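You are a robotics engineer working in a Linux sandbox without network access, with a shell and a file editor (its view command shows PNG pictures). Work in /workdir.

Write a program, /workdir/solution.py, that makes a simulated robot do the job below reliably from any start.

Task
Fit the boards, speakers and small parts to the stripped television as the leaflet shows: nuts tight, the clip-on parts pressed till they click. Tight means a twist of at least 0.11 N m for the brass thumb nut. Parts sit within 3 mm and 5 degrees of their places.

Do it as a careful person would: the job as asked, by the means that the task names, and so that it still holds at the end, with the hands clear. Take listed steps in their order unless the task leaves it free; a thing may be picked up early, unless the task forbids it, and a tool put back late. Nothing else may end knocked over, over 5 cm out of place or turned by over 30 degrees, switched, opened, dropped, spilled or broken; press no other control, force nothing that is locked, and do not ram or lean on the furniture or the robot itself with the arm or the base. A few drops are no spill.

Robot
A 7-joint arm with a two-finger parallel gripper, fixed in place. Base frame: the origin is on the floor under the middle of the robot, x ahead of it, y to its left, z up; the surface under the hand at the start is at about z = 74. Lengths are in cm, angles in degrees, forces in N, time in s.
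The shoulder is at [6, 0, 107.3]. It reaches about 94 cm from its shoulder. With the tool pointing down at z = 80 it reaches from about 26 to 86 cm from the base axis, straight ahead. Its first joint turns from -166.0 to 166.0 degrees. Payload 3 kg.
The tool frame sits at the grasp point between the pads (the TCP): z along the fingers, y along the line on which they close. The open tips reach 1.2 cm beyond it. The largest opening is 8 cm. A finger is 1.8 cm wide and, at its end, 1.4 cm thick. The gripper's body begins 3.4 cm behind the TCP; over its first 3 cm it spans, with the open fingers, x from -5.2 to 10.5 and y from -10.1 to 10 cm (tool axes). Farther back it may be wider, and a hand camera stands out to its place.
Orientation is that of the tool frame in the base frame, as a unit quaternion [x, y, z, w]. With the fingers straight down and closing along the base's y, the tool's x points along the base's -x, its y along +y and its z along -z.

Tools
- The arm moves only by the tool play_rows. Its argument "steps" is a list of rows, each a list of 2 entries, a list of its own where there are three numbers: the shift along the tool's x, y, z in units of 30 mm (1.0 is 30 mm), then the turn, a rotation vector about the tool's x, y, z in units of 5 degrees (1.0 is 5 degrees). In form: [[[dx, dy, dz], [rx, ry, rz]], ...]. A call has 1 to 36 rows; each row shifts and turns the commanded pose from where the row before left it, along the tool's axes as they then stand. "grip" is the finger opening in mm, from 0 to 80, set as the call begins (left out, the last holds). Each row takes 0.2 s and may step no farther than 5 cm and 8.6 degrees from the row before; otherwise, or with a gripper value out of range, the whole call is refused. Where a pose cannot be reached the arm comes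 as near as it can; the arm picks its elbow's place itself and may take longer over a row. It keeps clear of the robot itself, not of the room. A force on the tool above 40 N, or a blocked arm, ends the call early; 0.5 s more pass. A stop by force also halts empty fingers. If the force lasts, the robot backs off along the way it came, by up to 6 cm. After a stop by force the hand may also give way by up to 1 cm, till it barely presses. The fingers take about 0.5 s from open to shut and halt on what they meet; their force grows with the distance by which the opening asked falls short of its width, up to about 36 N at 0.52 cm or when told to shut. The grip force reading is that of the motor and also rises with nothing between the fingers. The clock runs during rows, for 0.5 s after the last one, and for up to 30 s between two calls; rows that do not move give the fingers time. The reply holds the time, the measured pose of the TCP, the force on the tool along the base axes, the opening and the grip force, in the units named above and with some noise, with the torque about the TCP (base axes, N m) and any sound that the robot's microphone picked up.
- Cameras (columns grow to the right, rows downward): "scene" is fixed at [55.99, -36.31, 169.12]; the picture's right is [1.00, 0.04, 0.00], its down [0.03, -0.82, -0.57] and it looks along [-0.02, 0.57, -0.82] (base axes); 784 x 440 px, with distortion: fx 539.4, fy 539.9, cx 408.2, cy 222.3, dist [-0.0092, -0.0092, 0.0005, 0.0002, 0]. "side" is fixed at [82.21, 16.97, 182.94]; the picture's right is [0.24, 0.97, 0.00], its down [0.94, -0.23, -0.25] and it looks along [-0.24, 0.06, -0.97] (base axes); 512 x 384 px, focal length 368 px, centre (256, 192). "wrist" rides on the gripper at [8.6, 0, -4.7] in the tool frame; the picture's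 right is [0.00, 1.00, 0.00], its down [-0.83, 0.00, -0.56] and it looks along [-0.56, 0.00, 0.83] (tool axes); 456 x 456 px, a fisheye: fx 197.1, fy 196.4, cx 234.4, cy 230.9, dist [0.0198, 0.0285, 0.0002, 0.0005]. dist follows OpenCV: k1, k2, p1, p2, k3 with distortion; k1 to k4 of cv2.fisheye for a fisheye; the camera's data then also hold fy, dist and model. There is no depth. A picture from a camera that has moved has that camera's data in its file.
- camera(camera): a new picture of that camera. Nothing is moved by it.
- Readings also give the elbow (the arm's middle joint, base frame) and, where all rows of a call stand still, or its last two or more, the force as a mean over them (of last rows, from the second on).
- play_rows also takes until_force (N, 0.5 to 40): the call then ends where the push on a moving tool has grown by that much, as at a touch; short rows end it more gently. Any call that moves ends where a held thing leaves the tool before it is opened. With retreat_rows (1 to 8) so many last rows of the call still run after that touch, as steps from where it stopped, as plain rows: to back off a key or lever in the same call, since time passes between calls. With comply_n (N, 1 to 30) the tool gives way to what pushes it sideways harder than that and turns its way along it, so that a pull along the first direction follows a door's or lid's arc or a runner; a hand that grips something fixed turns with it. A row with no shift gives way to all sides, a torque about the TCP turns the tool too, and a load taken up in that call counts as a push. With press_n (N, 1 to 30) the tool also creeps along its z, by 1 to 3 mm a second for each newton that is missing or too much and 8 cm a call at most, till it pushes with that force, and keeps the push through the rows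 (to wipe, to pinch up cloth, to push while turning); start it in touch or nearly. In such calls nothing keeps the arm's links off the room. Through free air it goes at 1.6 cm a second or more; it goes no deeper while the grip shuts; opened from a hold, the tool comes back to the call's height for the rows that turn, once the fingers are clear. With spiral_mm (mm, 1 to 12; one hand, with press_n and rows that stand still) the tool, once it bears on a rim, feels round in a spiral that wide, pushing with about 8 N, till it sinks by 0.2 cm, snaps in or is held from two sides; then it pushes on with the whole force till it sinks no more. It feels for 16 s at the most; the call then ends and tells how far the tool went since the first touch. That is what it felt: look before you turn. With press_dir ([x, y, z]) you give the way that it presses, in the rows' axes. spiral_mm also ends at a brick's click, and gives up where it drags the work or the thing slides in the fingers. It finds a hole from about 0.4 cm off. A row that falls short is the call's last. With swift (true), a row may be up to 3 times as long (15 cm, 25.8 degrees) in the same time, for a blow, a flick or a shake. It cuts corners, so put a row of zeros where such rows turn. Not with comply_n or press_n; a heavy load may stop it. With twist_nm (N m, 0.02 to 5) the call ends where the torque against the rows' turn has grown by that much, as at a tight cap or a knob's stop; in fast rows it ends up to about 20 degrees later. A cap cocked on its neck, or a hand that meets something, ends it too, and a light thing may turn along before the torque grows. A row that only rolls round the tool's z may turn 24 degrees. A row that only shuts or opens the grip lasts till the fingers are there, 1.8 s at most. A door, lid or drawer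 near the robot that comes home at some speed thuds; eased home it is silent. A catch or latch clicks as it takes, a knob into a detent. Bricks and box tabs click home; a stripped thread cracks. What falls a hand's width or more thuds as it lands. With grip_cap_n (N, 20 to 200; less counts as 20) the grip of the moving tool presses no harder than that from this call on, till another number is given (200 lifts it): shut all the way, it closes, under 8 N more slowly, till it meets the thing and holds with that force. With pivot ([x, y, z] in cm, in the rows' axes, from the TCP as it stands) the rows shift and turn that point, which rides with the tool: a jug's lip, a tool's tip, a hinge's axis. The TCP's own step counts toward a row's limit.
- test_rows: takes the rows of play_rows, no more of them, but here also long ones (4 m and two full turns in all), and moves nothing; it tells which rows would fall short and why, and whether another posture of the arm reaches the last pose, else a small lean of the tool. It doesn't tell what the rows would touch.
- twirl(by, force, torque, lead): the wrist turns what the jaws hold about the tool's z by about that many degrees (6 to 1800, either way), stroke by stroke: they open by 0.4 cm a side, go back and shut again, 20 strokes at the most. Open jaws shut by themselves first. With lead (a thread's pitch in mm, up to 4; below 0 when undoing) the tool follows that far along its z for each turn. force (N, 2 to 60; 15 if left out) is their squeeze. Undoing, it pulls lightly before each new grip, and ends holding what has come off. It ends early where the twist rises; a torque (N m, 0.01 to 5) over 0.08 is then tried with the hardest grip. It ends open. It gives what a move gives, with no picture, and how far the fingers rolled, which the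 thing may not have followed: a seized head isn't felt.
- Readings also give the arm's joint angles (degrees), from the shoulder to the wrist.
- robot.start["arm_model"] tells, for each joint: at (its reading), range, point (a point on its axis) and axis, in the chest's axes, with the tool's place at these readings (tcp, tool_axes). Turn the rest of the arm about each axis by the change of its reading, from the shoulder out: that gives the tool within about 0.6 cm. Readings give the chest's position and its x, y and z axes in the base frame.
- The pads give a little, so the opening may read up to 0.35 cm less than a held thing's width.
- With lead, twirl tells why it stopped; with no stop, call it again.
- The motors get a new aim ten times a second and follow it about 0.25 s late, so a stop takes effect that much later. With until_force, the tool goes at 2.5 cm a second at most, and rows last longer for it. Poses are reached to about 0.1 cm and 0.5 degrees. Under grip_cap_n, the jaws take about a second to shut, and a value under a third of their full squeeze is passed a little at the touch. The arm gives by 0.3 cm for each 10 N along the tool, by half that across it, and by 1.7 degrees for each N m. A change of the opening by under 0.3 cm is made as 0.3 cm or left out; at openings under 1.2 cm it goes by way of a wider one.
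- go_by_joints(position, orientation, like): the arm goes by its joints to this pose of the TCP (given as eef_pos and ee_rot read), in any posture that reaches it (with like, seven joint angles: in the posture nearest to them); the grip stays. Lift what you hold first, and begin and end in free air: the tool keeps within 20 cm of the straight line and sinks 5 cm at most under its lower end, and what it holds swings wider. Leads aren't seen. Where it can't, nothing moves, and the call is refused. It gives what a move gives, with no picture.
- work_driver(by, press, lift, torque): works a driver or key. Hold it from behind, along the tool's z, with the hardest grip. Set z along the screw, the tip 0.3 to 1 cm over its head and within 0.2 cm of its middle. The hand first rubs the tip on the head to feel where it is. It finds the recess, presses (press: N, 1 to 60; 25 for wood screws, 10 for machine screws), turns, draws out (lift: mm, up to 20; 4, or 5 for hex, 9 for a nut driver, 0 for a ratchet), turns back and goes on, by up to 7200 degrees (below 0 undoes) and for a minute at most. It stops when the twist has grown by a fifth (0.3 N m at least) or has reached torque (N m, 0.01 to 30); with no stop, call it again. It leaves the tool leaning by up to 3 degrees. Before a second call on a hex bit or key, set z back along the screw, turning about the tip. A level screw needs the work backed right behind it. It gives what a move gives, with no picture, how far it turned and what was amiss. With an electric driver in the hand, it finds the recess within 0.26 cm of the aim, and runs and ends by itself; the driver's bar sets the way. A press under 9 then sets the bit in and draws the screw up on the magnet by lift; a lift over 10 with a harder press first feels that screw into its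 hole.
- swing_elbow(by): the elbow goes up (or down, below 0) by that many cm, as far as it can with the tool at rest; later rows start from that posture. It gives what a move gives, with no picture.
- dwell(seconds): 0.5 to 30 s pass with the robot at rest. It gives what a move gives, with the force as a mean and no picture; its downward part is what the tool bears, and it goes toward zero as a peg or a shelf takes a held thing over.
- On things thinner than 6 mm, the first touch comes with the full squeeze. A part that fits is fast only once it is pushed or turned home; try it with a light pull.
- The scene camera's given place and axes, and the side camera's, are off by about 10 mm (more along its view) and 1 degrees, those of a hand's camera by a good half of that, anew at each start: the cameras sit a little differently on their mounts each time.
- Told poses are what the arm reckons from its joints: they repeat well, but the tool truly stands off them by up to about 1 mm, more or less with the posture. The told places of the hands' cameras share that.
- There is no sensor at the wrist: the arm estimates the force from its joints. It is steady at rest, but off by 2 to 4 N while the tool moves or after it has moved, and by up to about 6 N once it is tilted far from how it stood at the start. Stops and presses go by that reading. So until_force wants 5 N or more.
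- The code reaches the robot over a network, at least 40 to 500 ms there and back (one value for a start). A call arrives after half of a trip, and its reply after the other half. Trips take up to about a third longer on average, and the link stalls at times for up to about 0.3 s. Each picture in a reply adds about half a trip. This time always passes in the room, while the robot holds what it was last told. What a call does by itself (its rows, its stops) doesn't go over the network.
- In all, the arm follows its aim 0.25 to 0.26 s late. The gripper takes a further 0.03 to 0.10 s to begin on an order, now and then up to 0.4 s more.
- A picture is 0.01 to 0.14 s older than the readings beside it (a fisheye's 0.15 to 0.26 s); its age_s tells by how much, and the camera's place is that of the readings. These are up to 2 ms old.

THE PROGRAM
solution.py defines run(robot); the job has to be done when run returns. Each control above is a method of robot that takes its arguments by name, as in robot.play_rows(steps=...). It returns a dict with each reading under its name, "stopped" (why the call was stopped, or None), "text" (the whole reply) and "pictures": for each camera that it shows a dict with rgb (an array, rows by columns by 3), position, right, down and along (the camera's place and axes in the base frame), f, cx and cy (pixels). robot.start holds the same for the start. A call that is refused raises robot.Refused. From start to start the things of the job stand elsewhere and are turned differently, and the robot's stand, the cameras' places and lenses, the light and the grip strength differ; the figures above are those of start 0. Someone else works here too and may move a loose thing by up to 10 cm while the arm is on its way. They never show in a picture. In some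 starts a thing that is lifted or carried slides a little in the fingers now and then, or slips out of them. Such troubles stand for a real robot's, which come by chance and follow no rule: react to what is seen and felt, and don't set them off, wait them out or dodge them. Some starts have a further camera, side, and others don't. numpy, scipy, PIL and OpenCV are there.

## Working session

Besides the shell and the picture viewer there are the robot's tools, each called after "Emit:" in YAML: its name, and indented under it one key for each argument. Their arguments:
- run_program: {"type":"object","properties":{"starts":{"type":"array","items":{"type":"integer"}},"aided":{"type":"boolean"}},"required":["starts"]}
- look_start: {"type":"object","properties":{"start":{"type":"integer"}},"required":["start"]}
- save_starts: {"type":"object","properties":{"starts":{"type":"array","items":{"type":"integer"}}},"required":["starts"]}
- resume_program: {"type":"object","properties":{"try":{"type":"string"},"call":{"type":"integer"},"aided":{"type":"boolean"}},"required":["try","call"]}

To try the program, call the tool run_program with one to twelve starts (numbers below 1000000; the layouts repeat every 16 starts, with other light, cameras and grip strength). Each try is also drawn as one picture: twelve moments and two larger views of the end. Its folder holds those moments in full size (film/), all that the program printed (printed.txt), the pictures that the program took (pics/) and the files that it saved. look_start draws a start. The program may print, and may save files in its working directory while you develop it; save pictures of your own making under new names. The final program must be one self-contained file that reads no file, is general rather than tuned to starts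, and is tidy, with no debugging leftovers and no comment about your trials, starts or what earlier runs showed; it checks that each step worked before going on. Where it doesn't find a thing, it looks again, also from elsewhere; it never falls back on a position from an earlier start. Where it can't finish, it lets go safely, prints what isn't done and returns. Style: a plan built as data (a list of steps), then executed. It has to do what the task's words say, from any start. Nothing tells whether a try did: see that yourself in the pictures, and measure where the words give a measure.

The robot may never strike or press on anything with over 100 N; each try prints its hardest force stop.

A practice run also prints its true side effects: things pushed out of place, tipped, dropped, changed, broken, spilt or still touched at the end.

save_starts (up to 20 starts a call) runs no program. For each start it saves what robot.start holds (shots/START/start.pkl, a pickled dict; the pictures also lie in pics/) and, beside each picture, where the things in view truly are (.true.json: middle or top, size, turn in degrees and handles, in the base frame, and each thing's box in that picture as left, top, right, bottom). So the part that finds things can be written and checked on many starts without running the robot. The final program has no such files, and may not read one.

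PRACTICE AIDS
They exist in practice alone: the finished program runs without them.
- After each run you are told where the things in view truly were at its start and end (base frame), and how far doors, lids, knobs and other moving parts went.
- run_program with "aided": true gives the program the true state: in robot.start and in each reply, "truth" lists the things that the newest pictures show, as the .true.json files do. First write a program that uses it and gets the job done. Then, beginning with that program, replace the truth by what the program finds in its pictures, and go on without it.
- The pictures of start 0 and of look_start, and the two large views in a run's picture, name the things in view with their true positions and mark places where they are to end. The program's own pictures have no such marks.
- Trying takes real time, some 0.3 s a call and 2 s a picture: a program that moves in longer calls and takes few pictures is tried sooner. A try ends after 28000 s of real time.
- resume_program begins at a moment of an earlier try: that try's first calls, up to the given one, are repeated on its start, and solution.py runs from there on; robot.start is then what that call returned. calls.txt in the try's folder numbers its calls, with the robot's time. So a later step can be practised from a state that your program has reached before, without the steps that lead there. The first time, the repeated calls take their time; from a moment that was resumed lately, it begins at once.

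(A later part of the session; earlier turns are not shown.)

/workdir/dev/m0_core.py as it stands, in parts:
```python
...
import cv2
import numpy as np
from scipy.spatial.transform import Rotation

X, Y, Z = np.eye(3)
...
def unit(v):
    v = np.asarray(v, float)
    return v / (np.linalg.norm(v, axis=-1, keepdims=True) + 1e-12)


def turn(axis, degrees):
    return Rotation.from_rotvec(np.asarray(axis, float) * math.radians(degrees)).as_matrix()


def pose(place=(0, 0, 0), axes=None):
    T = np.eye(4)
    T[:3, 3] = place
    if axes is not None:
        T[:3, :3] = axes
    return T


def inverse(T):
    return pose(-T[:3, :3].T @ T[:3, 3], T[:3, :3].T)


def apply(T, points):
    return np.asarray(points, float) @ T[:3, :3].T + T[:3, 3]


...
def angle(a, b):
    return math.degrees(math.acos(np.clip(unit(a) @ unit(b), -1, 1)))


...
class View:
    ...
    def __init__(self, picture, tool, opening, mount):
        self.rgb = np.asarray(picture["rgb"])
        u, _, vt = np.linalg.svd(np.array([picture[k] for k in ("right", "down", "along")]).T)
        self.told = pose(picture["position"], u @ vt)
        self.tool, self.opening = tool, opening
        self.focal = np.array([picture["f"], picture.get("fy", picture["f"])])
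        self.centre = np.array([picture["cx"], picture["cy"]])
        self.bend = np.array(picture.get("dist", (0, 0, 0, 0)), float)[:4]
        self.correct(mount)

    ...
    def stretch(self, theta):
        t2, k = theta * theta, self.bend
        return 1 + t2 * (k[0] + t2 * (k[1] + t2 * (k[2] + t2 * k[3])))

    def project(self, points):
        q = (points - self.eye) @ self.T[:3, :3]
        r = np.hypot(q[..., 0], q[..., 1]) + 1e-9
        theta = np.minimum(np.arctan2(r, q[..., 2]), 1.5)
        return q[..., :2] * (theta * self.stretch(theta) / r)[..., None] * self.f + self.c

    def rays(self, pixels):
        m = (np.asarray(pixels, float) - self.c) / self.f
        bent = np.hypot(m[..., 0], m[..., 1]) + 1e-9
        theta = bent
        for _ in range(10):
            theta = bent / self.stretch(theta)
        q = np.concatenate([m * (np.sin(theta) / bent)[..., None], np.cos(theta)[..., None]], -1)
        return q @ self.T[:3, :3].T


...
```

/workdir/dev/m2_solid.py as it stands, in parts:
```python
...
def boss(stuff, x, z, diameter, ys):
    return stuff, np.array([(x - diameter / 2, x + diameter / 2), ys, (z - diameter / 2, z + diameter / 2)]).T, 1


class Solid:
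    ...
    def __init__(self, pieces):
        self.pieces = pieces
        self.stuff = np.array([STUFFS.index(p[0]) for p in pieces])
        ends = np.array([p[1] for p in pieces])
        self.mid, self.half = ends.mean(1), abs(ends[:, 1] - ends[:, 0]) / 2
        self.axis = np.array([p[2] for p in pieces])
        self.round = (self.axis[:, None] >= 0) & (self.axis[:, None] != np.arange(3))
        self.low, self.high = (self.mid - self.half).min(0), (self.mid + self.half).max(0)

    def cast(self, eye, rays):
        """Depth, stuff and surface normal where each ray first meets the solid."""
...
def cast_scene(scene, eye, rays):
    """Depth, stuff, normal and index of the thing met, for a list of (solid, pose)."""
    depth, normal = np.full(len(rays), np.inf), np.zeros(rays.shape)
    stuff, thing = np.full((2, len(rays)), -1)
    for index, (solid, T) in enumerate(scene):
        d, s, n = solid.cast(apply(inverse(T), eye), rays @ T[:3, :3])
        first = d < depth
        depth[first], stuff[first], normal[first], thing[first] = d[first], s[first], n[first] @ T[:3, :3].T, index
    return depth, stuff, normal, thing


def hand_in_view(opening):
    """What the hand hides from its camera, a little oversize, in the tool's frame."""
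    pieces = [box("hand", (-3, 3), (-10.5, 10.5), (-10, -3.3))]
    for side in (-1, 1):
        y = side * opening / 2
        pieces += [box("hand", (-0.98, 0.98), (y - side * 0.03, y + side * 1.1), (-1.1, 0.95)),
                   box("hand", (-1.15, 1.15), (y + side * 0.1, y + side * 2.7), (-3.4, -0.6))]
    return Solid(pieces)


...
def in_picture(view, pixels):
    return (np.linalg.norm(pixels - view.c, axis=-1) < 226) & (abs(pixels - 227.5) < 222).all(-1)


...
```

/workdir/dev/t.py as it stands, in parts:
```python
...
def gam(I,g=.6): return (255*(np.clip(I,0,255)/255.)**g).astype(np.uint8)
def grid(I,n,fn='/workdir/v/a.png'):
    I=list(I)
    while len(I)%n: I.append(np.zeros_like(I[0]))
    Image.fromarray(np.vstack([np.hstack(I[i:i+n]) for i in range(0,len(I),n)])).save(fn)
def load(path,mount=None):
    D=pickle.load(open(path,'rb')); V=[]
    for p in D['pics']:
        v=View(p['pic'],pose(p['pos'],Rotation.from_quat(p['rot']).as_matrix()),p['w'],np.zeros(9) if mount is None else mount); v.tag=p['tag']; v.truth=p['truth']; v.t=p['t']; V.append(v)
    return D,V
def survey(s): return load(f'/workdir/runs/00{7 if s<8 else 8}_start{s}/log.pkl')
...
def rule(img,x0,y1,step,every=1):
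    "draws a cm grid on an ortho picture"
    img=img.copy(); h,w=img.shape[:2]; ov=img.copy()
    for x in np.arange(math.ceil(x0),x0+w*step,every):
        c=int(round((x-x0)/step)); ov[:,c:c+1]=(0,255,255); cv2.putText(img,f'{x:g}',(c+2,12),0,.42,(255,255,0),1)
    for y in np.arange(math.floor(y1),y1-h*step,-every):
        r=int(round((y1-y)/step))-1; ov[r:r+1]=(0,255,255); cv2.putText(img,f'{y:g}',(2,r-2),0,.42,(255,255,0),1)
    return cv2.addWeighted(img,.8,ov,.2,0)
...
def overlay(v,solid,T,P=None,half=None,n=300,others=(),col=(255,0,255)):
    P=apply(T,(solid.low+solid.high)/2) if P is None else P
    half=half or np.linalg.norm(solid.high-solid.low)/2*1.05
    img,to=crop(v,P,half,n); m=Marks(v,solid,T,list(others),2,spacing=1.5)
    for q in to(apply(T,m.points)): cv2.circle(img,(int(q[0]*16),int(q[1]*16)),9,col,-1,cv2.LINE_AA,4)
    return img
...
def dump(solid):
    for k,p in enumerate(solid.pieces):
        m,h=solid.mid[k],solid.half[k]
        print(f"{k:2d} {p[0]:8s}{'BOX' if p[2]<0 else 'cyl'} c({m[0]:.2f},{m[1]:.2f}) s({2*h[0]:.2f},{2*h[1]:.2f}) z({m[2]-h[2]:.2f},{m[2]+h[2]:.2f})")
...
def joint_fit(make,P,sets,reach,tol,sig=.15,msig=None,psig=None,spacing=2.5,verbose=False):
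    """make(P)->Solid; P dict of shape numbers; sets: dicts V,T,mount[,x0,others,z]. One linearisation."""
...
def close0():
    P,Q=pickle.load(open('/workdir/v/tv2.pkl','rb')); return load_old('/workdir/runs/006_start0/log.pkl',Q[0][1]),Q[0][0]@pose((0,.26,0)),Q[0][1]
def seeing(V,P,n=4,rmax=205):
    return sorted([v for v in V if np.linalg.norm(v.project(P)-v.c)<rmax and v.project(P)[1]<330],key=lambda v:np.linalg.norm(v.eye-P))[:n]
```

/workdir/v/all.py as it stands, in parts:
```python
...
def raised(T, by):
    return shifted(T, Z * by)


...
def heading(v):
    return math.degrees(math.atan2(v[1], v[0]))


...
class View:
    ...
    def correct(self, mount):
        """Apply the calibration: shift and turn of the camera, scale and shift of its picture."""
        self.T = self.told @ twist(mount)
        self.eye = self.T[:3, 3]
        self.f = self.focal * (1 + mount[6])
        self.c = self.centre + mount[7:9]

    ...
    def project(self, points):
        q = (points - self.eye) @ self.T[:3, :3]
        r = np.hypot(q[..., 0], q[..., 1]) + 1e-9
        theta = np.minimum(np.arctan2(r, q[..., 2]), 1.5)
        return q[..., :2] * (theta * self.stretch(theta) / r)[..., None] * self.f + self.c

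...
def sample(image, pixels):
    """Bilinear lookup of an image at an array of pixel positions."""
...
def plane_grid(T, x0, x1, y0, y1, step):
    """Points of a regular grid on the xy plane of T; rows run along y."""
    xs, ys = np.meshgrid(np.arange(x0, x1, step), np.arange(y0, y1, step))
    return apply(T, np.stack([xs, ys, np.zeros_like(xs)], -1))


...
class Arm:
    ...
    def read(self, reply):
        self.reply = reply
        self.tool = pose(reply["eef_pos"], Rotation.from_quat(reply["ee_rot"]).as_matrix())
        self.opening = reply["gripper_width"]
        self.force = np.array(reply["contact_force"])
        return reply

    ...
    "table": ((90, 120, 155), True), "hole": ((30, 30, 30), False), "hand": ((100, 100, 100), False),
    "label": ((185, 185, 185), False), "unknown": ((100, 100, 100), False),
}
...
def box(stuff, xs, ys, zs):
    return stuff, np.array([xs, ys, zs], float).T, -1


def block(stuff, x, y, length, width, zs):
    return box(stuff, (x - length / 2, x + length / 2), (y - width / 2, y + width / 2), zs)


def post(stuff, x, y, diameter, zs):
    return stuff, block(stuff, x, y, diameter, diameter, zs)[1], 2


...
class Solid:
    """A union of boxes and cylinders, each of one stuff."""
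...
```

View /workdir/v/b.png

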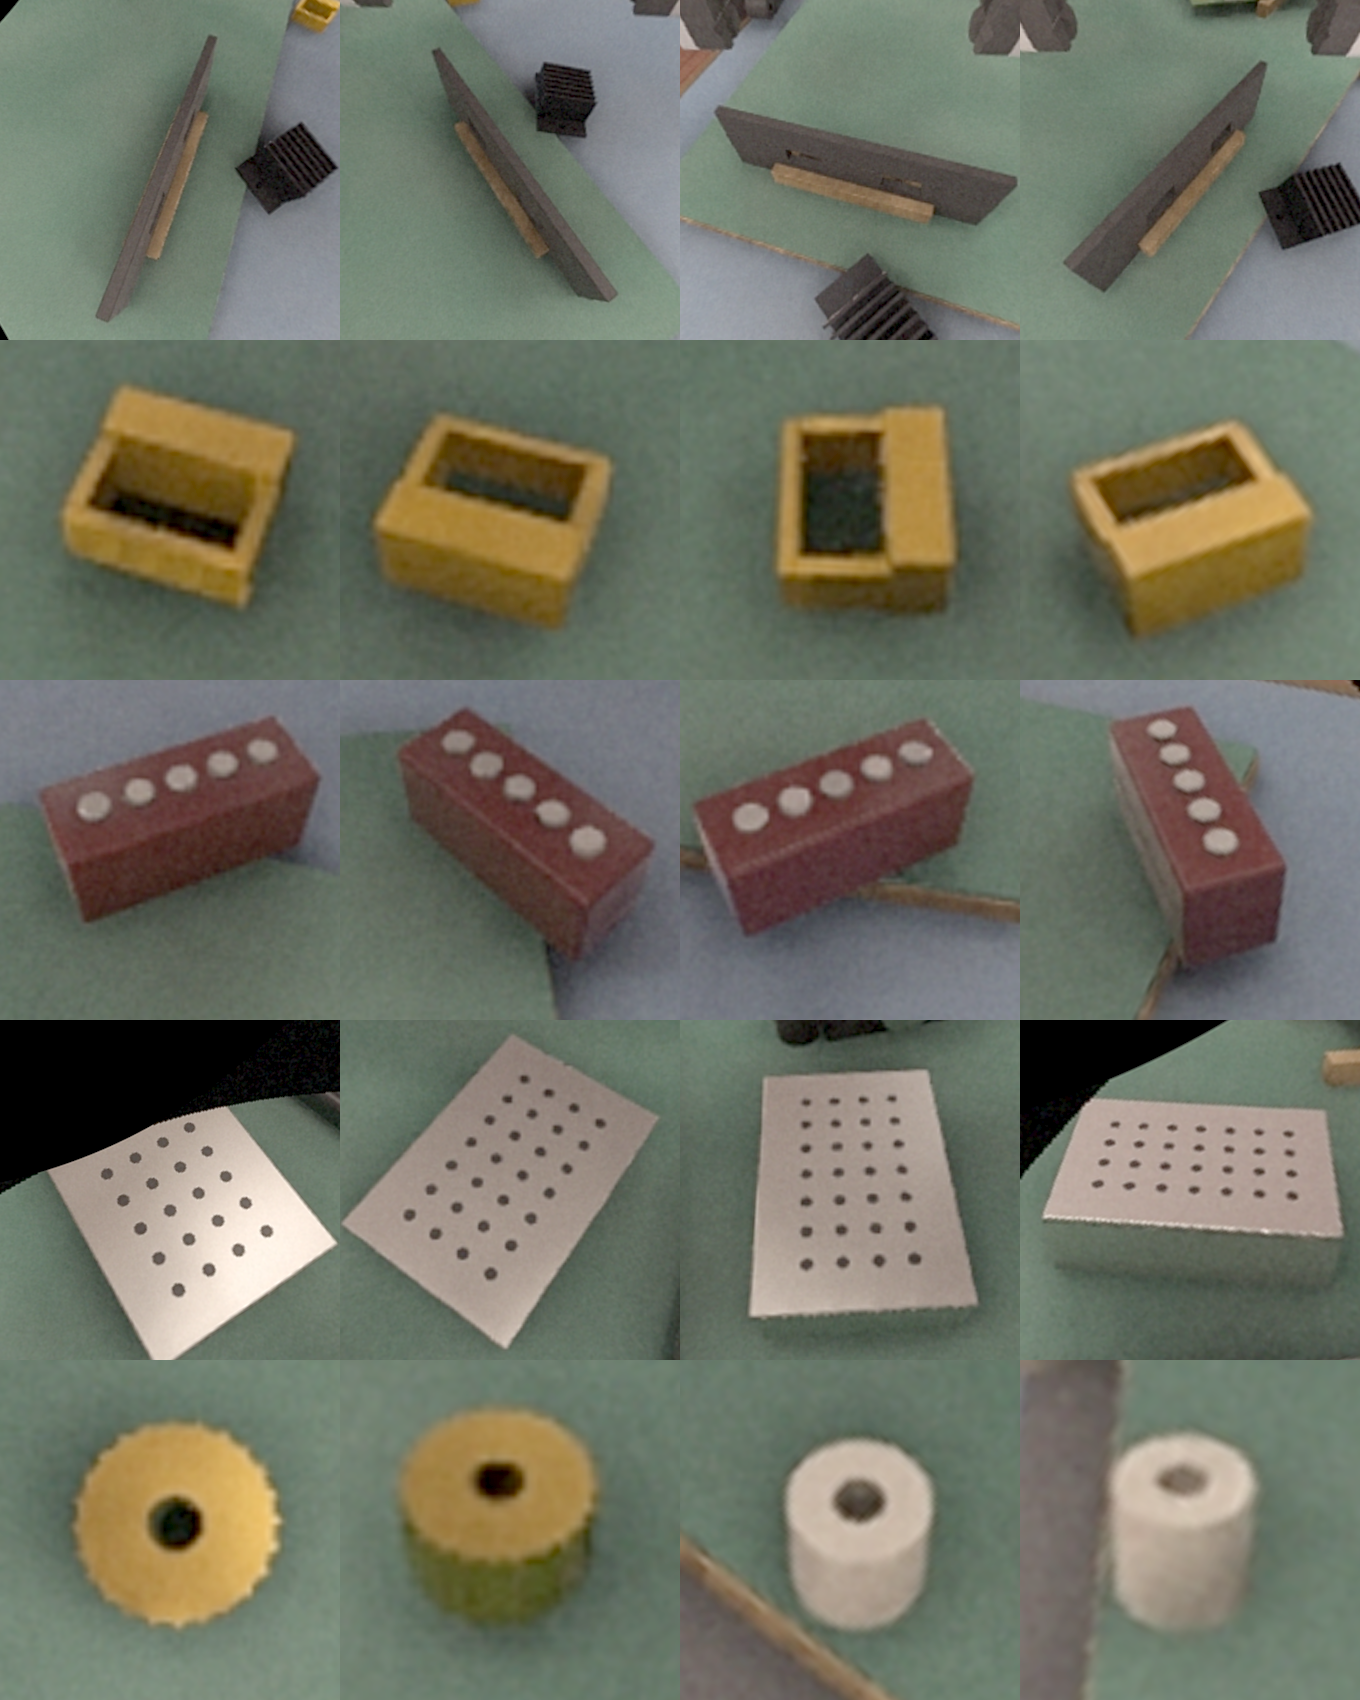

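```bash
cd /workdir; cat > /tmp/b.py <<'E'
exec(open('/workdir/dev/t.py').read())
I=[]
for s in (2,6,9,12):
    D,V=survey(s); I+=[V[k].rgb[:400,10:446] for k in(1,3,5)]
grid(I,3,'v/b.png')
E
python /tmp/b.py
```

```text
(no output)
```

View /workdir/v/b.png

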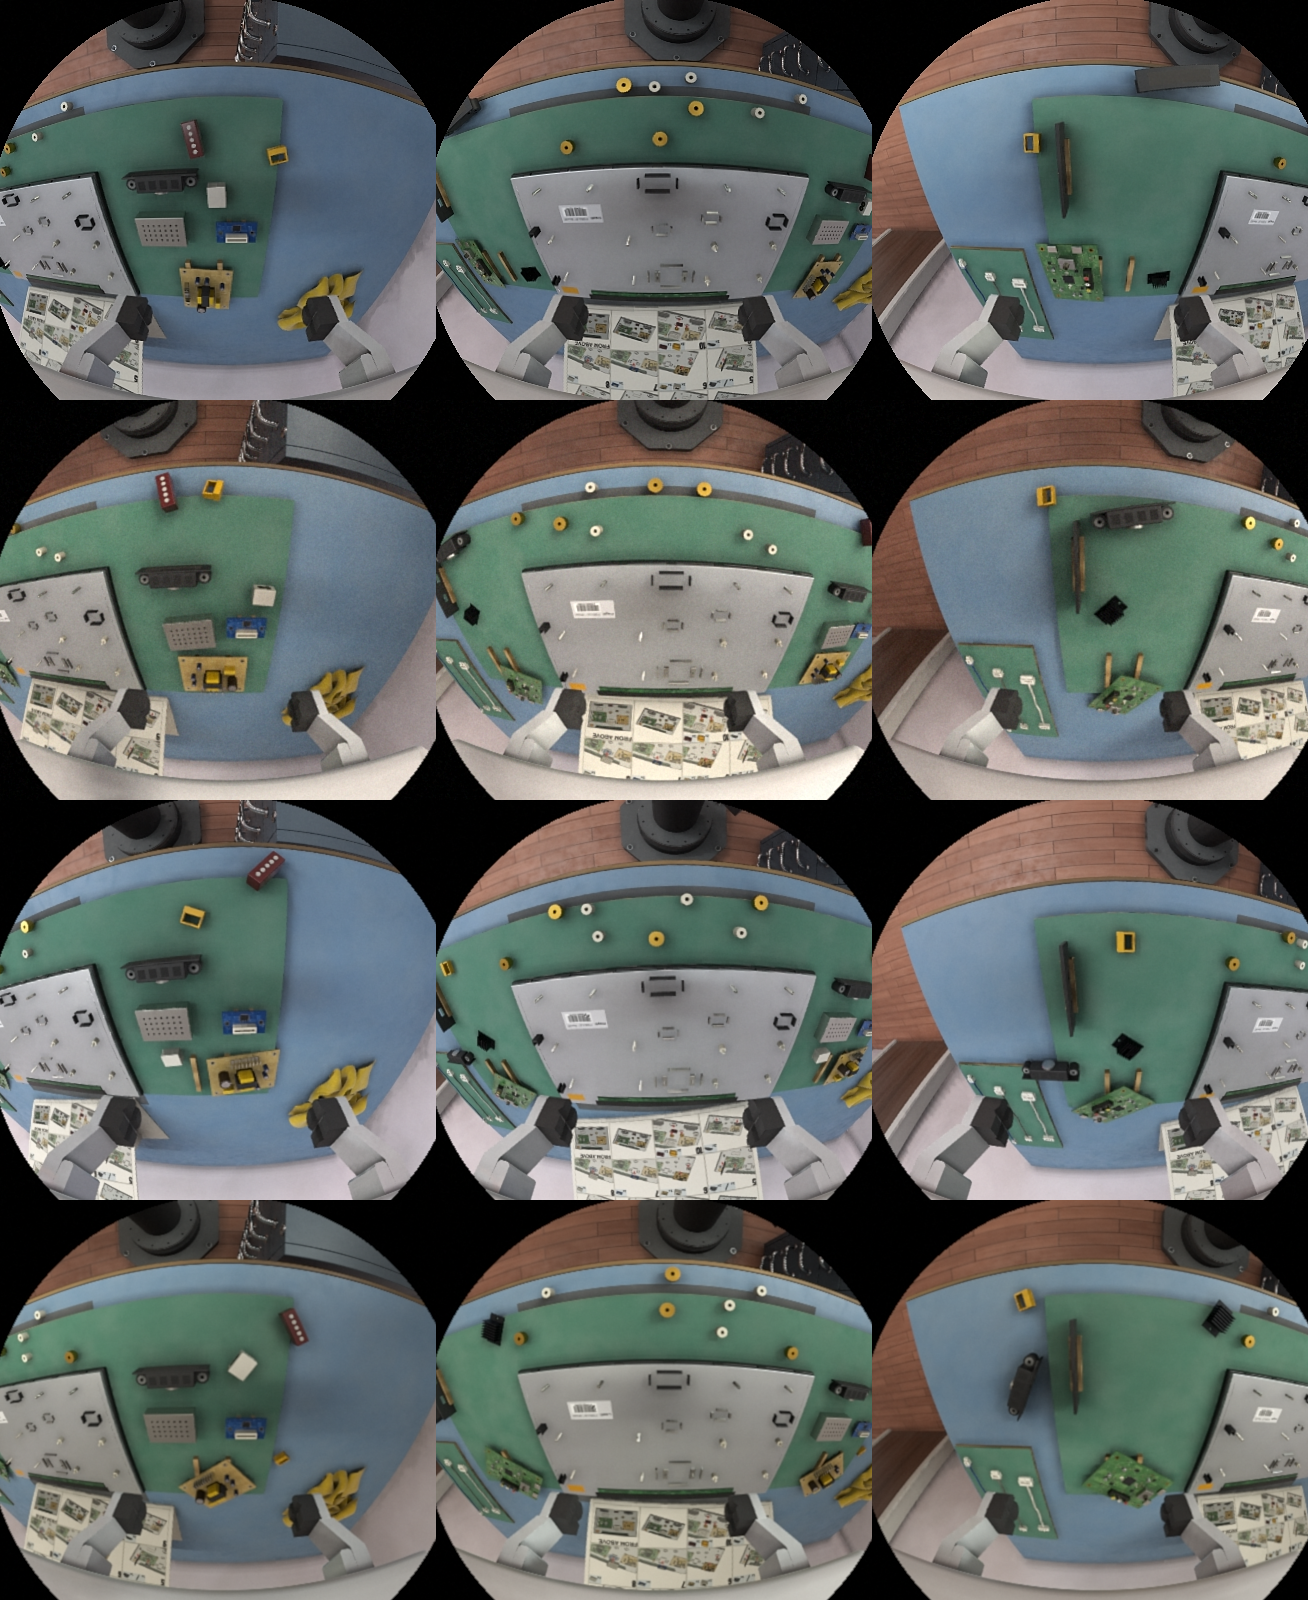

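```bash
cd /workdir; cat > dev/m2b_models.py <<'E'
# ---------------------------------------------------------------- the chassis and the bench

BOTH = (-1, 1)


def corners(x, y, dx, dy):
    return [(x + a * dx, y + b * dy) for b in (1, -1) for a in BOTH]


def pocket(stuff, x, y, length, width, height, wall=0.25):
    """Four low walls with open corners round a place for a part of the given size."""
    length, width = length + 0.08, width + 0.08
    return ([block(stuff, x, y + s * (width + wall) / 2, length * 0.67, wall, (0, height)) for s in BOTH]
            + [block(stuff, x + s * (length + wall) / 2, y, wall, width * 0.67, (0, height)) for s in BOTH])


STUDS = corners(10, 1.4, 6, 4)
CHASSIS = Solid(
    [block("steel", 0, -0.03, 41.2, 24.66, (-0.3, 0)), block("black", 0, -0.03, 41.4, 24.7, (-1.6, -0.3)),
     block("orange", 17.22, 10.33, 3.35, 1.73, (-0.1, 0.02)), block("label", 10.5, -6.4, 6.2, 2.7, (-0.1, 0.02)),
     box("green", (-12.63, 12.63), (9.74, 10.9), (-0.1, 0.03)), box("charcoal", (-13.3, 13.3), (10.9, 13.5), (-0.1, 0.05))]
    + pocket("black", 0, -10.6, 4.2, 1.6, 0.65) + pocket("black", -17, -5.5, 2.8, 1.8, 0.65)
    + pocket("metal", -7, -5.8, 2.2, 1.2, 0.4) + pocket("metal", -0.5, -4, 2.2, 1.2, 0.4)
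    + pocket("metal", -2, 5.2, 7, 4.8, 0.5)
    + [block("metal", -2 + s * 2.2, 5.2, 0.8, 2.4, (0, 0.4)) for s in BOTH]
    + [post("metal", -2 + s * 2.2, 5.2, 0.26, (0.4, 0.9)) for s in BOTH]
    + [post("metal", x, y, 0.36, (0, 1.9)) for x, y in STUDS]
    + [post("metal", x, -10.3, 0.3, (0, 1.6)) for x in (-16, -8, 8, 16)]
    + [post("white", x, y, d, zs) for x, y in corners(-12.8, 2.2, 4.8, 3.6)
       for d, zs in ((0.9, (0, 0.92)), (0.3, (0.92, 1.65)))]
    + [block("black", 18.6, 1.4 + s * 5.68, 0.97, 0.28, (0, 1.73)) for s in BOTH]
    + [block("black", x, y, 0.23, 0.92, (0, 1.73)) for x, y in corners(18.6, 1.4, 0.37, 5.36)])
E
cat > /tmp/a.py <<'E'
exec(open('/workdir/dev/t.py').read())
out={}
for s in range(16):
    D,V=survey(s); T=raised(D['TV'],76.42-D['TV'][2,3]); q=[dict(V=V[2:5]+V[6:13],T=T,mount=np.array([0,0,0,0,0,0,0,-.5,-.5]))]
    for r,tol in ((20,7),(12,4),(8,2.5),(4,1.3),(2,.6),(2,.5)):
        joint_fit(lambda P:CHASSIS,{},q,r,tol,psig=[2,2,1e-4,1e-5,1e-5,.05],spacing=5 if r>3 else 3,verbose=tol==.5)
    q=q[0]; out[s]=(q['T'],q['mount']); print(s,q['T'][:3,3],round(heading(q['T'][:3,0]),2),q['mount']*[1,1,1,100,100,100,100,1,1])
pickle.dump(out,open('v/cal16.pkl','wb'))
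E
time python /tmp/a.py
cat >> dev/t.py <<'E'
def calibrated(s):
    TV,mount=pickle.load(open('/workdir/v/cal16.pkl','rb'))[s]; D,V=survey(s)
    for v in V: v.correct(mount)
    return TV,V
E
cat > /tmp/b.py <<'E'
exec(open('/workdir/dev/t.py').read())
I=[]
for z in (-1.62,):
  M=[]
  for s in range(16):
    TV,V=calibrated(s); T=raised(TV,z); G=plane_grid(T,-60,80,-30,25,.09)
    best=np.full(G.shape[:2],1e9); img=np.zeros((*G.shape[:2],3),np.uint8)
    for v in V[1:6]:
        p=v.project(G); d=np.linalg.norm(G-v.eye,axis=-1)+1e3*((p[...,1]>290)|(np.linalg.norm(p-v.c,axis=-1)>222)); o=sample(v.rgb,p); img[d<best]=o[d<best]; best=np.minimum(best,d)
    M.append(img[::-1])
  I.append(rule(gam(np.median(M,0),.7),-60,25,.09,5))
grid(I,1,'v/b.png')
E
python /tmp/b.py
```

```text
med 0.349 
0 [58.254 34.407 76.42 ] -44.99 [-0.291 -0.181  0.126  0.5   -0.639 -0.285  0.133 -1.863 -0.284]
med 0.318 
1 [60.233  3.006 76.42 ] -90.04 [-0.152  0.321 -0.966 -0.129  0.27   0.407  0.149 -0.704 -0.349]
med 0.336 
2 [51.135 41.156 76.42 ] -44.99 [-0.033  0.08   0.446  0.031 -1.303 -0.29   0.085 -0.944 -0.082]
med 0.317 
3 [51.017 41.303 76.42 ] -45.0 [-0.289  0.254 -0.918 -0.547  0.118 -0.114  0.239 -1.204 -0.7  ]
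med 0.338 
4 [51.257 48.329 76.42 ] -45.06 [-0.723 -0.328  0.001  0.862 -0.161  0.004  0.219 -1.067 -0.58 ]
med 0.324 
5 [51.184 41.164 76.42 ] -44.98 [ 0.252  0.37   0.006  0.288  0.798  0.081  0.175 -0.943 -0.448]
med 0.322 
6 [51.203 48.233 76.42 ] -45.02 [ 0.336  0.037 -0.651 -0.369 -0.282 -0.896  0.24  -0.892 -0.46 ]
med 0.322 
7 [44.078 41.397 76.42 ] -45.04 [ 0.349  0.479  0.546  0.594  0.175 -0.828  0.214 -1.774 -0.858]
med 0.347 
8 [47.678 30.537 76.42 ] -45.0 [ 0.125  0.289 -0.634  0.563  0.337  0.368  0.308 -0.924 -1.131]
med 0.376 
9 [47.618 37.564 76.42 ] -45.02 [-0.023  0.373  1.46   1.22   0.087 -1.142  0.048 -1.029 -0.821]
med 0.307 
10 [43.961 34.163 76.42 ] -44.98 [ 0.238  0.581 -0.366  0.9   -0.752 -0.374  0.124 -1.349 -0.668]
med 0.312 
11 [60.241  3.02  76.42 ] -90.06 [ 0.88  -0.088  0.334  1.032 -0.346 -0.365  0.217 -0.702 -0.681]
med 0.322 
12 [51.23  34.171 76.42 ] -45.03 [ 0.404 -0.091 -0.181  0.039 -0.426  0.2    0.293 -1.156 -1.037]
med 0.339 
13 [54.663 30.751 76.42 ] -44.96 [-0.333 -0.006  0.57   0.828  0.413 -0.135  0.344 -1.136 -0.483]
med 0.334 
14 [54.705 44.621 76.42 ] -45.02 [ 0.573  0.511 -0.002 -0.087 -1.879  0.119  0.314 -1.276 -0.912]
med 0.33 
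15 [47.469 30.555 76.42 ] -45.09 [-0.136  0.323 -0.466  0.954 -0.366  0.13   0.264 -1.133 -0.742]
real	0m44.281s
user	0m45.685s
sys	0m0.486s
```

View /workdir/v/b.png

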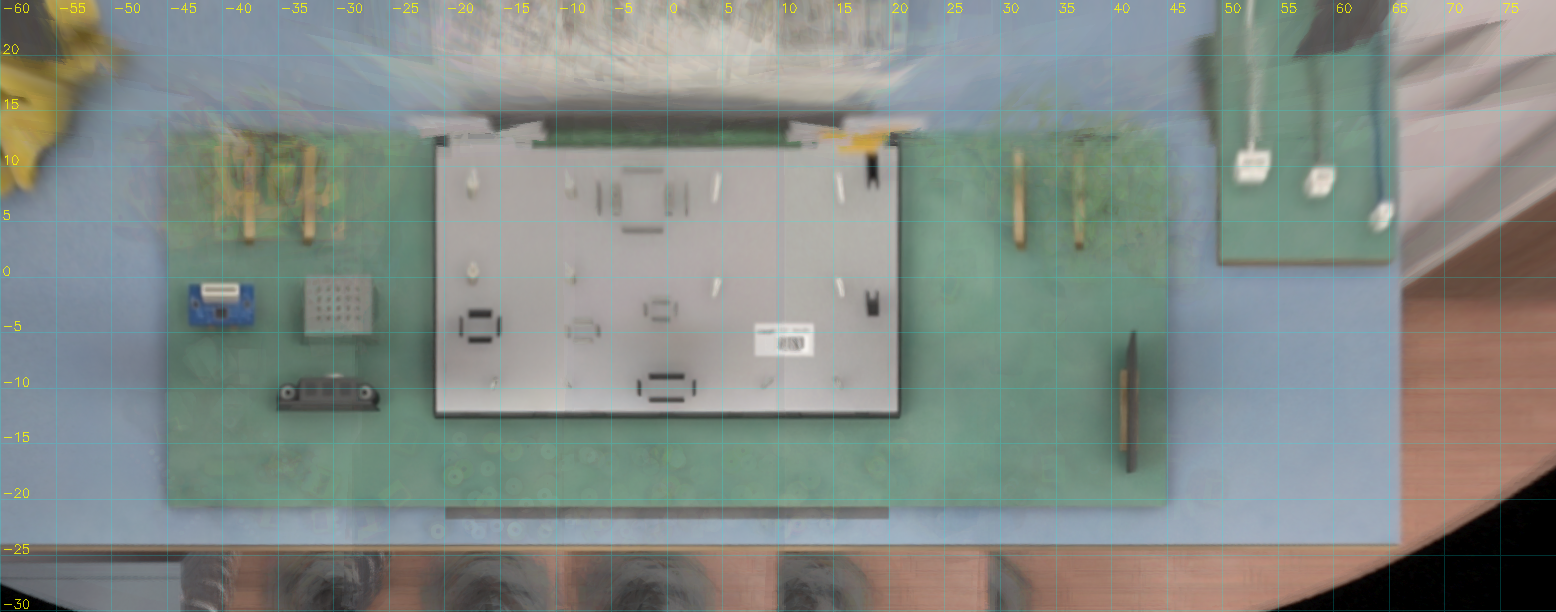

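```bash
cd /workdir; cat > dev/m1b_stuff.py <<'E'
# ---------------------------------------------------------------- colours

# stuff: usual colour, spread of its log brightness, spread of its hue, whether its flanks mirror the bench
LOOKS = {
    "mat": ((70, 115, 90), 0.25, 0.05, False), "table": ((90, 120, 155), 0.25, 0.05, False),
    "steel": ((150, 150, 155), 0.3, 0.05, False), "metal": ((140, 140, 135), 0.35, 0.07, True),
    "black": ((20, 20, 20), 0.35, 0.07, False), "charcoal": ((48, 48, 50), 0.35, 0.06, False),
    "grey": ((90, 90, 92), 0.25, 0.06, False), "white": ((175, 172, 165), 0.25, 0.05, False),
    "brass": ((175, 135, 45), 0.3, 0.15, True), "yellow": ((165, 120, 15), 0.35, 0.2, False),
    "orange": ((205, 135, 30), 0.25, 0.15, False), "red": ((85, 25, 28), 0.3, 0.15, False),
    "green": ((60, 115, 50), 0.25, 0.1, False), "blue": ((35, 70, 130), 0.25, 0.15, False),
    "tan": ((150, 120, 65), 0.25, 0.1, False), "wood": ((135, 105, 65), 0.35, 0.1, False),
    "hole": ((35, 38, 35), 0.5, 0.15, False), "label": ((175, 175, 175), 0.4, 0.05, False),
    "unknown": ((90, 90, 90), 0.8, 0.35, False),
}
STUFFS = list(LOOKS)
UNKNOWN = STUFFS.index("unknown")
COLOURS, BRIGHTNESS_SPREAD, HUE_SPREAD, MIRRORS = (np.array(column) for column in zip(*LOOKS.values()))
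PLAIN = ~MIRRORS & (BRIGHTNESS_SPREAD < 0.39)


def log_colour(rgb):
    return np.log(np.asarray(rgb, np.float32) + 10)


def likeness(colours, stuff):
    """Log likelihood of log colours for a stuff (or an array of stuffs), never below that of a stray colour."""
    off = colours - log_colour(COLOURS)[stuff]
    brightness = off.mean(-1)
    hue = (off * off).sum(-1) - 3 * brightness ** 2
    spread, tint = BRIGHTNESS_SPREAD[stuff], HUE_SPREAD[stuff]
    fit = -((brightness / spread) ** 2 + hue / tint ** 2) / 2 - np.log(spread * tint * tint)
    return np.maximum(fit, 0).astype(np.float32)
E
cat > dev/m2c_parts.py <<'E'
BENCH = Solid(
    [box("table", (-85, 66), (-23.6, 50), (-5, -2.42)), box("wood", (-85, 66), (-24.1, -23.6), (-5, -2.42)),
     box("mat", (-45, 45), (-20.6, 13), (-2.42, -1.62)), box("grey", (-20, 20), (-21.9, -20.6), (-2.5, -2.38)),
     box("mat", (49.5, 65.5), (1.2, 32), (-2.42, -1.62))]
    + [block("wood", x, 7, 0.8, 8, (-1.62, -0.62)) for x in (-37.5, -32.3, 31.8, 37.2)]
    + [block("wood", x, -3, 0.6, 3.6, (-1.62, -0.62)) for x in (-40.9, -39.1)]
    + [block("wood", x, -12, 0.4, 6.6, (-1.62, -0.62)) for x in (40.8, 41.8)]
    + [box("unknown", (x - 1.6, x + 1.6), (y, 31), (-1.62, -0.8)) for x, y in ((52.5, 8), (58.5, 6.7), (64, 4))])
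E
cat > dev/shapes.py <<'E'
def dot(stuff,x,y,d,z): return post(stuff,x,y,d,(z-.02,z+.004))
def G(P): return type('P',(),P)
SH={}
def shape(**P):
    def reg(f): SH[f.__name__]=(dict(P),lambda P:Solid(f(G(P)))); return f
    return reg
@shape(d=1.2,h=1.2,hd=.44)
def spacer(g): return [post('white',0,0,g.d,(0,g.h)),post('hole',0,0,g.hd,(-.004,g.h+.004))]
@shape(d=1.6,h=1.4,hd=.42)
def nut(g): return [post('brass',0,0,g.d,(0,g.h)),post('hole',0,0,g.hd,(-.004,g.h+.004))]
@shape(cx=-.9,cy=.8,cs=2,ch=.3,pp=1.7,pd=.3,ph=1.1,tx=3.8,ty=0,tl=2.2,tw=2.6,th=1.2,ad=.8,ah=2,rx=-.1,ry=-3.1,rl=4.8,rw=1.2,rh=1.2,jp=1.5,jd=.85,jh=1.8,hx=6.4,hy=2.1,hl=1.2,hw=1.5,hh=.7,od=.8,id=.45,t=.16)
def main(g): return [block('green',0,0,14,10,(0,g.t)),block('charcoal',g.cx,g.cy,g.cs,g.cs,(g.t,g.ch)),block('metal',g.tx,g.ty,g.tl,g.tw,(g.t,g.th)),post('metal',g.tx,g.ty,g.ad,(g.th,g.ah)),block('charcoal',g.rx,g.ry,g.rl,g.rw,(g.t,g.rh))]+[post('unknown',g.rx+k*g.jp,g.ry,g.jd,(g.rh,g.jh)) for k in(-1,0,1)]+[block('metal',g.hx,s*g.hy,g.hl,g.hw,(g.t,g.hh)) for s in BOTH]+[post('white',g.cx+s*g.pp,g.cy,g.pd,(g.t,g.ph)) for s in BOTH]+[p for x,y in corners(0,0,6,4) for p in(dot('brass',x,y,g.od,g.t),dot('hole',x,y,g.id,g.t+.004))]
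@shape(t=.16,cl=3.1,cw=1.3,ch=2.5,yl=2,yw=2.8,y0=.5,yh=2.1,bx=-3.2,by=.8,bd=1.6,bh=2.5,kx=-2.9,ky=-2.1,kl=1.7,kw=.7,kh=1.2,fx=0,fy=3.3,fl=4.4,fw=.6,fh=1.8,ax=3.3,a1=1.4,a2=-.2,a3x=2.2,a3=-2.8,ad=.8,ah=1.3,od=.75,id=.4,cx=0,cy=0)
def supply(g): return [block('tan',0,0,11.2,8.8,(0,g.t)),block('charcoal',g.cx,g.cy,g.cl,g.cw,(g.t,g.ch)),block('yellow',g.cx,g.cy,g.yl,g.yw,(g.y0,g.yh)),post('charcoal',g.bx,g.by,g.bd,(g.t,g.bh)),dot('metal',g.bx,g.by,g.bd*.85,g.bh),block('yellow',g.kx,g.ky,g.kl,g.kw,(g.t,g.kh)),block('metal',g.fx,g.fy,g.fl,g.fw,(g.t,g.fh))]+[post('unknown',x,y,g.ad,(g.t,g.ah)) for x,y in((g.ax,g.a1),(g.ax,g.a2),(g.a3x,g.a3))]+[p for x,y in corners(0,0,4.8,3.6) for p in(dot('metal',x,y,g.od,g.t),dot('hole',x,y,g.id,g.t+.004))]
@shape(t=.16,cy=.55,cl=3,cw=.9,ch=1.1,sl=2.6,sw=.26,ky=-.75,kl=1,kw=.8,kh=.28,od=.68,id=.36)
def timing(g): return [block('blue',0,0,5.6,3.4,(0,g.t)),block('white',0,g.cy,g.cl,g.cw,(g.t,g.ch)),block('grey',0,g.cy,g.sl,g.sw,(g.ch-.02,g.ch+.004)),block('charcoal',0,g.ky,g.kl,g.kw,(g.t,g.kh))]+[p for s in BOTH for p in(dot('metal',s*2.2,0,g.od,g.t),dot('hole',s*2.2,0,g.id,g.t+.004))]
@shape(l=7,w=4.8,h=2,px=.8,py=.8,d=.25)
def shield(g): return [block('metal',0,0,g.l,g.w,(0,g.h))]+[dot('hole',a*g.px,(b-1.5)*g.py,g.d,g.h) for a in range(-3,4) for b in range(4)]
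@shape(l=4.2,w=2.6,t=.25,fl=2.5,h=1.6)
def sink(g): return [block('black',0,0,g.l,g.w,(0,g.t)),block('black',0,0,g.fl,g.w,(g.t,g.h))]
@shape(fl=9.4,f0=-1.05,f1=-.9,fh=2.4,bl=6.2,b1=.9,b0=0.1,bh=2.3,md=1.7,mz=1.2,m1=1.3,gd=1.7,gh=1.4,rd=1.15,id=.42)
def speaker(g): return [box('charcoal',(-g.fl/2,g.fl/2),(g.f0,g.f1),(0,g.fh)),box('charcoal',(-g.bl/2,g.bl/2),(g.f1,g.b1),(g.b0,g.bh)),boss('metal',0,g.mz,g.md,(g.b1,g.m1))]+[p for s in BOTH for p in(post('charcoal',s*4,0,g.gd,(0,g.gh)),dot('grey',s*4,0,g.rd,g.gh),dot('hole',s*4,0,g.id,g.gh+.004))]
@shape(l=2.8,w=1.8,h=2.2,p=.5,d=1.1)
def inlet(g): return [block('white',0,0,g.l,g.w,(0,g.h))]+[dot('hole',s*g.p,0,g.d,g.h) for s in BOTH]
@shape(l=2.2,w=1.2,b=.7,ll=2.1,lw=1,t=.25,h=1.9)
def saddle(g): return [block('yellow',0,0,g.l,g.w,(0,g.b)),block('yellow',0,0,g.ll,g.lw,(g.h-g.t,g.h))]+[block('yellow',s*(g.ll-g.t)/2,0,g.t,g.lw,(g.b,g.h-g.t)) for s in BOTH]
@shape(l=4.2,w=1.6,h=1.8,p=.72,d=.45,bh=1.9)
def key(g): return [block('red',0,0,g.l,g.w,(0,g.h))]+[post('white',k*g.p,0,g.d,(g.h,g.bh)) for k in range(-2,3)]
@shape(l=11,w=.4,h=3.4)
def plate(g): return [block('charcoal',0,0,g.l,g.w,(0,g.h))]
E
python - <<'E'
import re
s=open('/workdir/dev/m2_solid.py').read()
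s=s.replace('"hand"','"unknown"')
old=s[s.index("    for index, (solid, T) in enumerate(scene):"):s.index("def hand_in_view")]
new='''    for index, (solid, T) in enumerate(scene):
        offset = apply(T, solid.centre) - eye
        some = np.flatnonzero(offset @ offset - (rays @ offset) ** 2 <= solid.radius ** 2)
        if len(some):
            d, s, n = solid.cast(apply(inverse(T), eye), rays[some] @ T[:3, :3])
            first = d < depth[some]
            some = some[first]
            depth[some], stuff[some], normal[some], thing[some] = d[first], s[first], n[first] @ T[:3, :3].T, index
    return depth, stuff, normal, thing


'''
s=s.replace(old,new)
s=s.replace("(self.mid + self.half).max(0)\n","(self.mid + self.half).max(0)\n        self.centre, self.radius = (self.low + self.high) / 2, np.linalg.norm(self.high - self.low) / 2\n",1)
open('/workdir/dev/m2_solid.py','w').write(s)
E
cat > dev/m3b_search.py <<'E'
# ---------------------------------------------------------------- finding parts by their colours

def sphere_points(count):
    z = 1 - (2 * np.arange(count) + 1) / count
    around = np.arange(count) * math.pi * (3 - math.sqrt(5))
    return np.stack([np.sqrt(1 - z * z) * np.cos(around), np.sqrt(1 - z * z) * np.sin(around), z], 1)


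SIDES = sphere_points(260).astype(np.float32)
RIM = len(STUFFS)   # marks a point just outside a part's outline


class Aspects:
    """A solid as it shows from every side: sample points within its outline and, each fourth, just outside."""

    def __init__(self, solid, count=600, size=64):
        chance = np.random.default_rng(0)
        rim = min(0.2 + 0.04 * solid.radius, 0.4)
        steps = np.linspace(-1, 1, size) * (solid.radius + rim)
        cell, tables = steps[1] - steps[0], []
        for side in SIDES:
            right = unit(np.cross(side, (0.3, 0.5, 0.8)))
            grid = steps[:, None, None] * right + steps[None, :, None] * np.cross(side, right)
            grid = grid.reshape(-1, 3) + chance.uniform(-cell / 2, cell / 2, (size * size, 3))
            eye = side * (14 + solid.radius)
            rays = unit(grid - eye)
            depth, stuff, normal = solid.cast(eye + solid.centre, rays)
            away, nearest = distance_transform_edt((stuff < 0).reshape(size, size), return_indices=True)
            depth, away = depth.reshape(size, size)[tuple(nearest)].ravel(), away.ravel() * cell
            inside, outside = np.flatnonzero(stuff >= 0), np.flatnonzero((stuff < 0) & (away < rim + cell / 2))
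            picks = np.resize(chance.permutation(inside), count)
            picks[3::4] = np.resize(chance.permutation(outside), count // 4)
            areas = np.where(stuff[picks] < 0, 4 * len(outside), len(inside) / 0.75) * cell * cell
            tables.append((eye + rays[picks] * depth[picks, None], normal[picks], areas, stuff[picks]))
        self.points, self.normals, self.areas, stuff = (np.array(column, np.float32) for column in zip(*tables))
        self.stuff = np.where(stuff < 0, RIM, stuff).astype(int)
        self.main = np.bincount(self.stuff[self.stuff < RIM]).argmax()


class Evidence:
    """How much better each stuff of a solid explains each pixel of a view than the known scene does."""

    def __init__(self, view, scene, solid, aspects):
        self.view, self.aspects = view, aspects
        size = view.rgb.shape[1::-1]
        pixels = np.stack(np.meshgrid(np.arange(0.5, size[0], 2), np.arange(0.5, size[1], 2)), -1)
        rays = view.rays(pixels.reshape(-1, 2))
        depth, stuff, _, _ = cast_scene([(hand_in_view(view.opening), view.tool)] + scene, view.eye, rays)
        depth = np.where(in_picture(view, pixels), depth.reshape(pixels.shape[:2]), 0).astype(np.float32)
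        stuff = np.where(stuff < 0, UNKNOWN, stuff).reshape(depth.shape).astype(np.uint8)
        self.depth, stuff = (cv2.resize(a, size, interpolation=cv2.INTER_NEAREST) for a in (depth, stuff))
        colours = log_colour(cv2.GaussianBlur(view.rgb, (0, 0), 0.6))
        plain = (stuff <= STUFFS.index("table")) & (self.depth > 0)
        colours -= np.median(colours[plain] - log_colour(COLOURS)[stuff[plain]], axis=0) if plain.sum() > 500 else 0
        known = np.maximum(likeness(colours, stuff), np.where(stuff == UNKNOWN, 4, 1))
        self.gain = np.zeros((RIM + 1, *stuff.shape), np.float32)
        for kind in set(solid.stuff) - {UNKNOWN}:
            self.gain[kind] = np.clip((likeness(colours, kind) - known) / 3, -1, 1)
        self.gain[RIM] = -np.maximum(self.gain[aspects.main], 0)
        self.colours, self.stuff = colours, stuff

    def weigh(self, axes, centres, count):
        """For each pose: the pixels that it explains, and the pixels that it covers."""
        view, aspects = self.view, self.aspects
        towards = (view.eye - centres).astype(np.float32)
        side = (np.einsum("hij,hi->hj", axes, towards) @ SIDES.T).argmax(1)
        spun = (view.T[:3, :3].T @ axes).astype(np.float32).transpose(0, 2, 1)
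        q = aspects.points[side, :count] @ spun - (towards @ view.T[:3, :3].astype(np.float32))[:, None]
        x, y = (np.clip(a + 0.5, 0, 455).astype(int) for a in view.pixel(q))
        stuff = aspects.stuff[side, :count]
        weight = aspects.areas[side, :count] * (np.sqrt((q * q).sum(-1)) < self.depth[y, x] + 0.8)
        if MIRRORS[aspects.main]:
            facing_up = (aspects.normals[side, :count] * axes[:, None, 2].astype(np.float32)).sum(-1)
            weight = weight * np.where(np.append(MIRRORS, False)[stuff] & (facing_up < 0.6), 0.15, 1)
        scale = view.f[0] ** 2 / (towards * towards).sum(1) / count
        return (weight * self.gain[stuff, y, x]).sum(1) * scale, (weight * (stuff < RIM)).sum(1) * scale


def climb(evidence, axes, centres, radius, play, keep, rounds=7):
    """Improve a crowd of poses by trial and error; gives the best, with what each explains and covers."""
    chance = np.random.default_rng(1)
    first_axes, first_centres = axes, centres

    def weigh(axes, centres, origin, count):
        explained, covered = np.sum([e.weigh(axes, centres, count) for e in evidence], 0)
        tilt = 1 - (axes[:, 2] * first_axes[origin, 2]).sum(1)
        lift = (centres[:, 2] - first_centres[origin, 2]) ** 2
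        return explained - covered * (0.6 * tilt + 0.04 * lift), covered

    origin = np.arange(len(axes))
    for stage in range(rounds):
        count, share = min(60 + 80 * stage, 600), 0.62 ** stage
        merit, covered = weigh(axes, centres, origin, count)
        best = np.argsort(-merit)[:max(keep, int(len(merit) * 0.55))] if stage else np.arange(len(merit))
        axes, centres, origin, merit, covered = (a[best] for a in (axes, centres, origin, merit, covered))
        for _ in range(8 + stage):
            free = chance.random((len(axes), 6)) < 0.5
            move = chance.normal(size=free.shape) * free * share
            shift = move[:, :3] * (play, play, min(play, 0.35))
            spin = Rotation.from_rotvec(move[:, 3:] * (0.2, 0.2, 0.22) * min(1, 4 / radius) ** 0.5).as_matrix()
            tried, covers = weigh(spin @ axes, centres + shift, origin, count)
            better = tried > merit
            axes = np.where(better[:, None, None], spin @ axes, axes)
            centres = centres + shift * better[:, None]
            merit, covered = np.where(better, tried, merit), np.where(better, covers, covered)
    best = np.argsort(-merit)
    return axes[best], centres[best], merit[best], covered[best]
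E
python - <<'E'
s=open('/workdir/dev/m0_core.py').read()
old=s[s.index("    def project(self"):s.index("    def rays(")]
new='''    def pixel(self, q):
        """Column and row of points that are given in the camera's frame."""
        r = np.hypot(q[..., 0], q[..., 1]) + 1e-9
        theta = np.minimum(np.arctan2(r, q[..., 2]), 1.5)
        scale = theta * self.stretch(theta) / r
        return [q[..., k] * scale * float(self.f[k]) + float(self.c[k]) for k in (0, 1)]

    def project(self, points):
        return np.stack(self.pixel((points - self.eye) @ self.T[:3, :3]), -1)

'''
s=s.replace(old,new).replace('np.array(picture.get("dist", (0, 0, 0, 0)), float)[:4]','[float(k) for k in picture["dist"][:4]]')
s=s.replace("import numpy as np\n","import numpy as np\nfrom scipy.ndimage import distance_transform_edt\n")
open('/workdir/dev/m0_core.py','w').write(s)
E
cat > dev/f_parts.py <<'E'
exec(open('/workdir/dev/t.py').read()); exec(open('/workdir/dev/shapes.py').read())
V,TV,mount=close0(); scene=[(BENCH,TV),(CHASSIS,TV)]
UP=[np.eye(3)]; SIDE=[turn(X,90),turn(X,-90)]
jobs=[('main',(85.7,17.4,76.8),UP),('supply',(37.5,67.5,77.1),UP),('timing',(27.7,60.5,76.3),UP),('shield',(37.5,51.3,75.8),UP),('sink',(84.3,-5.3,75.3),UP),('speaker',(29.1,48.4,76),UP),('speaker',(59.5,-.5,75.3),SIDE),
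 ('inlet',(23.3,58.1,75.7),SIDE),('saddle',(25.2,44.4,75.4),SIDE),('key',(14.6,53.8,75.5),UP),('plate',(79,-3.7,76.5),UP),('nut',(46.8,22.5,75.5),UP),('spacer',(41.6,23.1,75.4),UP)]
out=[];I=[]
for name,P,rests in jobs:
    t=time.time(); P=np.array(P); S=SH[name][1](SH[name][0]); asp=Aspects(S); t1=time.time()
    vs=seeing(V,P,5); ev=[Evidence(v,scene,S,asp) for v in vs]; t2=time.time()
    axes=np.array([turn(Z,y)@r for r in rests for y in range(0,360,15)])
    a,c,m,cov=climb(ev,axes,np.tile(P,(len(axes),1)),S.radius,.3*S.radius,6)
    T=pose(c[0]-a[0]@S.centre,a[0]); out.append((name,T))
    print(name,c[0],round(heading(a[0][:,0])),round(angle(a[0][:,2],Z)),(m/cov)[:6],'t %.1f %.1f %.1f'%(t1-t,t2-t1,time.time()-t2))
    I.append(overlay(vs[1],S,T,n=300))
grid(I,5); pickle.dump(out,open('v/poses0.pkl','wb'))
E
python dev/f_parts.py
```

```text
main [105.663   9.346  78.113] 42 21 [-1.059 -0.955 -0.117 -0.443 -0.903 -0.639] t 0.9 1.0 0.1
supply [37.314 67.513 76.94 ] -32 12 [ 0.035 -0.022 -0.029 -0.043 -0.045 -0.091] t 0.8 0.9 0.1
timing [27.7   60.441 76.405] -45 1 [0.435 0.43  0.397 0.374 0.181 0.088] t 0.5 0.8 0.1
shield [37.559 51.084 75.81 ] -147 3 [0.856 0.857 0.829 0.799 0.773 0.743] t 1.0 0.6 0.1
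sink [84.23  -5.355 75.266] 10 8 [0.435 0.426 0.382 0.398 0.381 0.354] t 0.4 0.5 0.1
speaker [29.1   48.246 76.099] -46 1 [0.653 0.683 0.675 0.593 0.396 0.342] t 0.6 0.7 0.1
speaker [59.59  -0.614 75.346] 143 88 [0.815 0.798 0.722 0.739 0.709 0.666] t 0.7 0.7 0.1
inlet [23.321 58.065 75.7  ] 178 86 [0.722 0.736 0.716 0.676 0.688 0.672] t 0.4 0.6 0.1
saddle [25.199 44.614 75.346] -156 90 [-0.263 -0.253 -0.278 -0.285 -0.279 -0.278] t 0.4 0.6 0.1
key [14.601 54.005 75.77 ] -100 3 [-0.231 -0.226 -0.245 -0.278 -0.281 -0.294] t 0.5 0.6 0.1
plate [79.092 -3.381 76.513] 45 3 [0.692 0.637 0.48  0.419 0.455 0.435] t 0.3 0.5 0.1
nut [46.832 22.422 75.495] -120 5 [0.558 0.556 0.554 0.556 0.54  0.542] t 0.4 0.7 0.1
spacer [41.647 22.95  75.533] 19 1 [0.558 0.563 0.563 0.541 0.553 0.513] t 0.4 0.7 0.1
```

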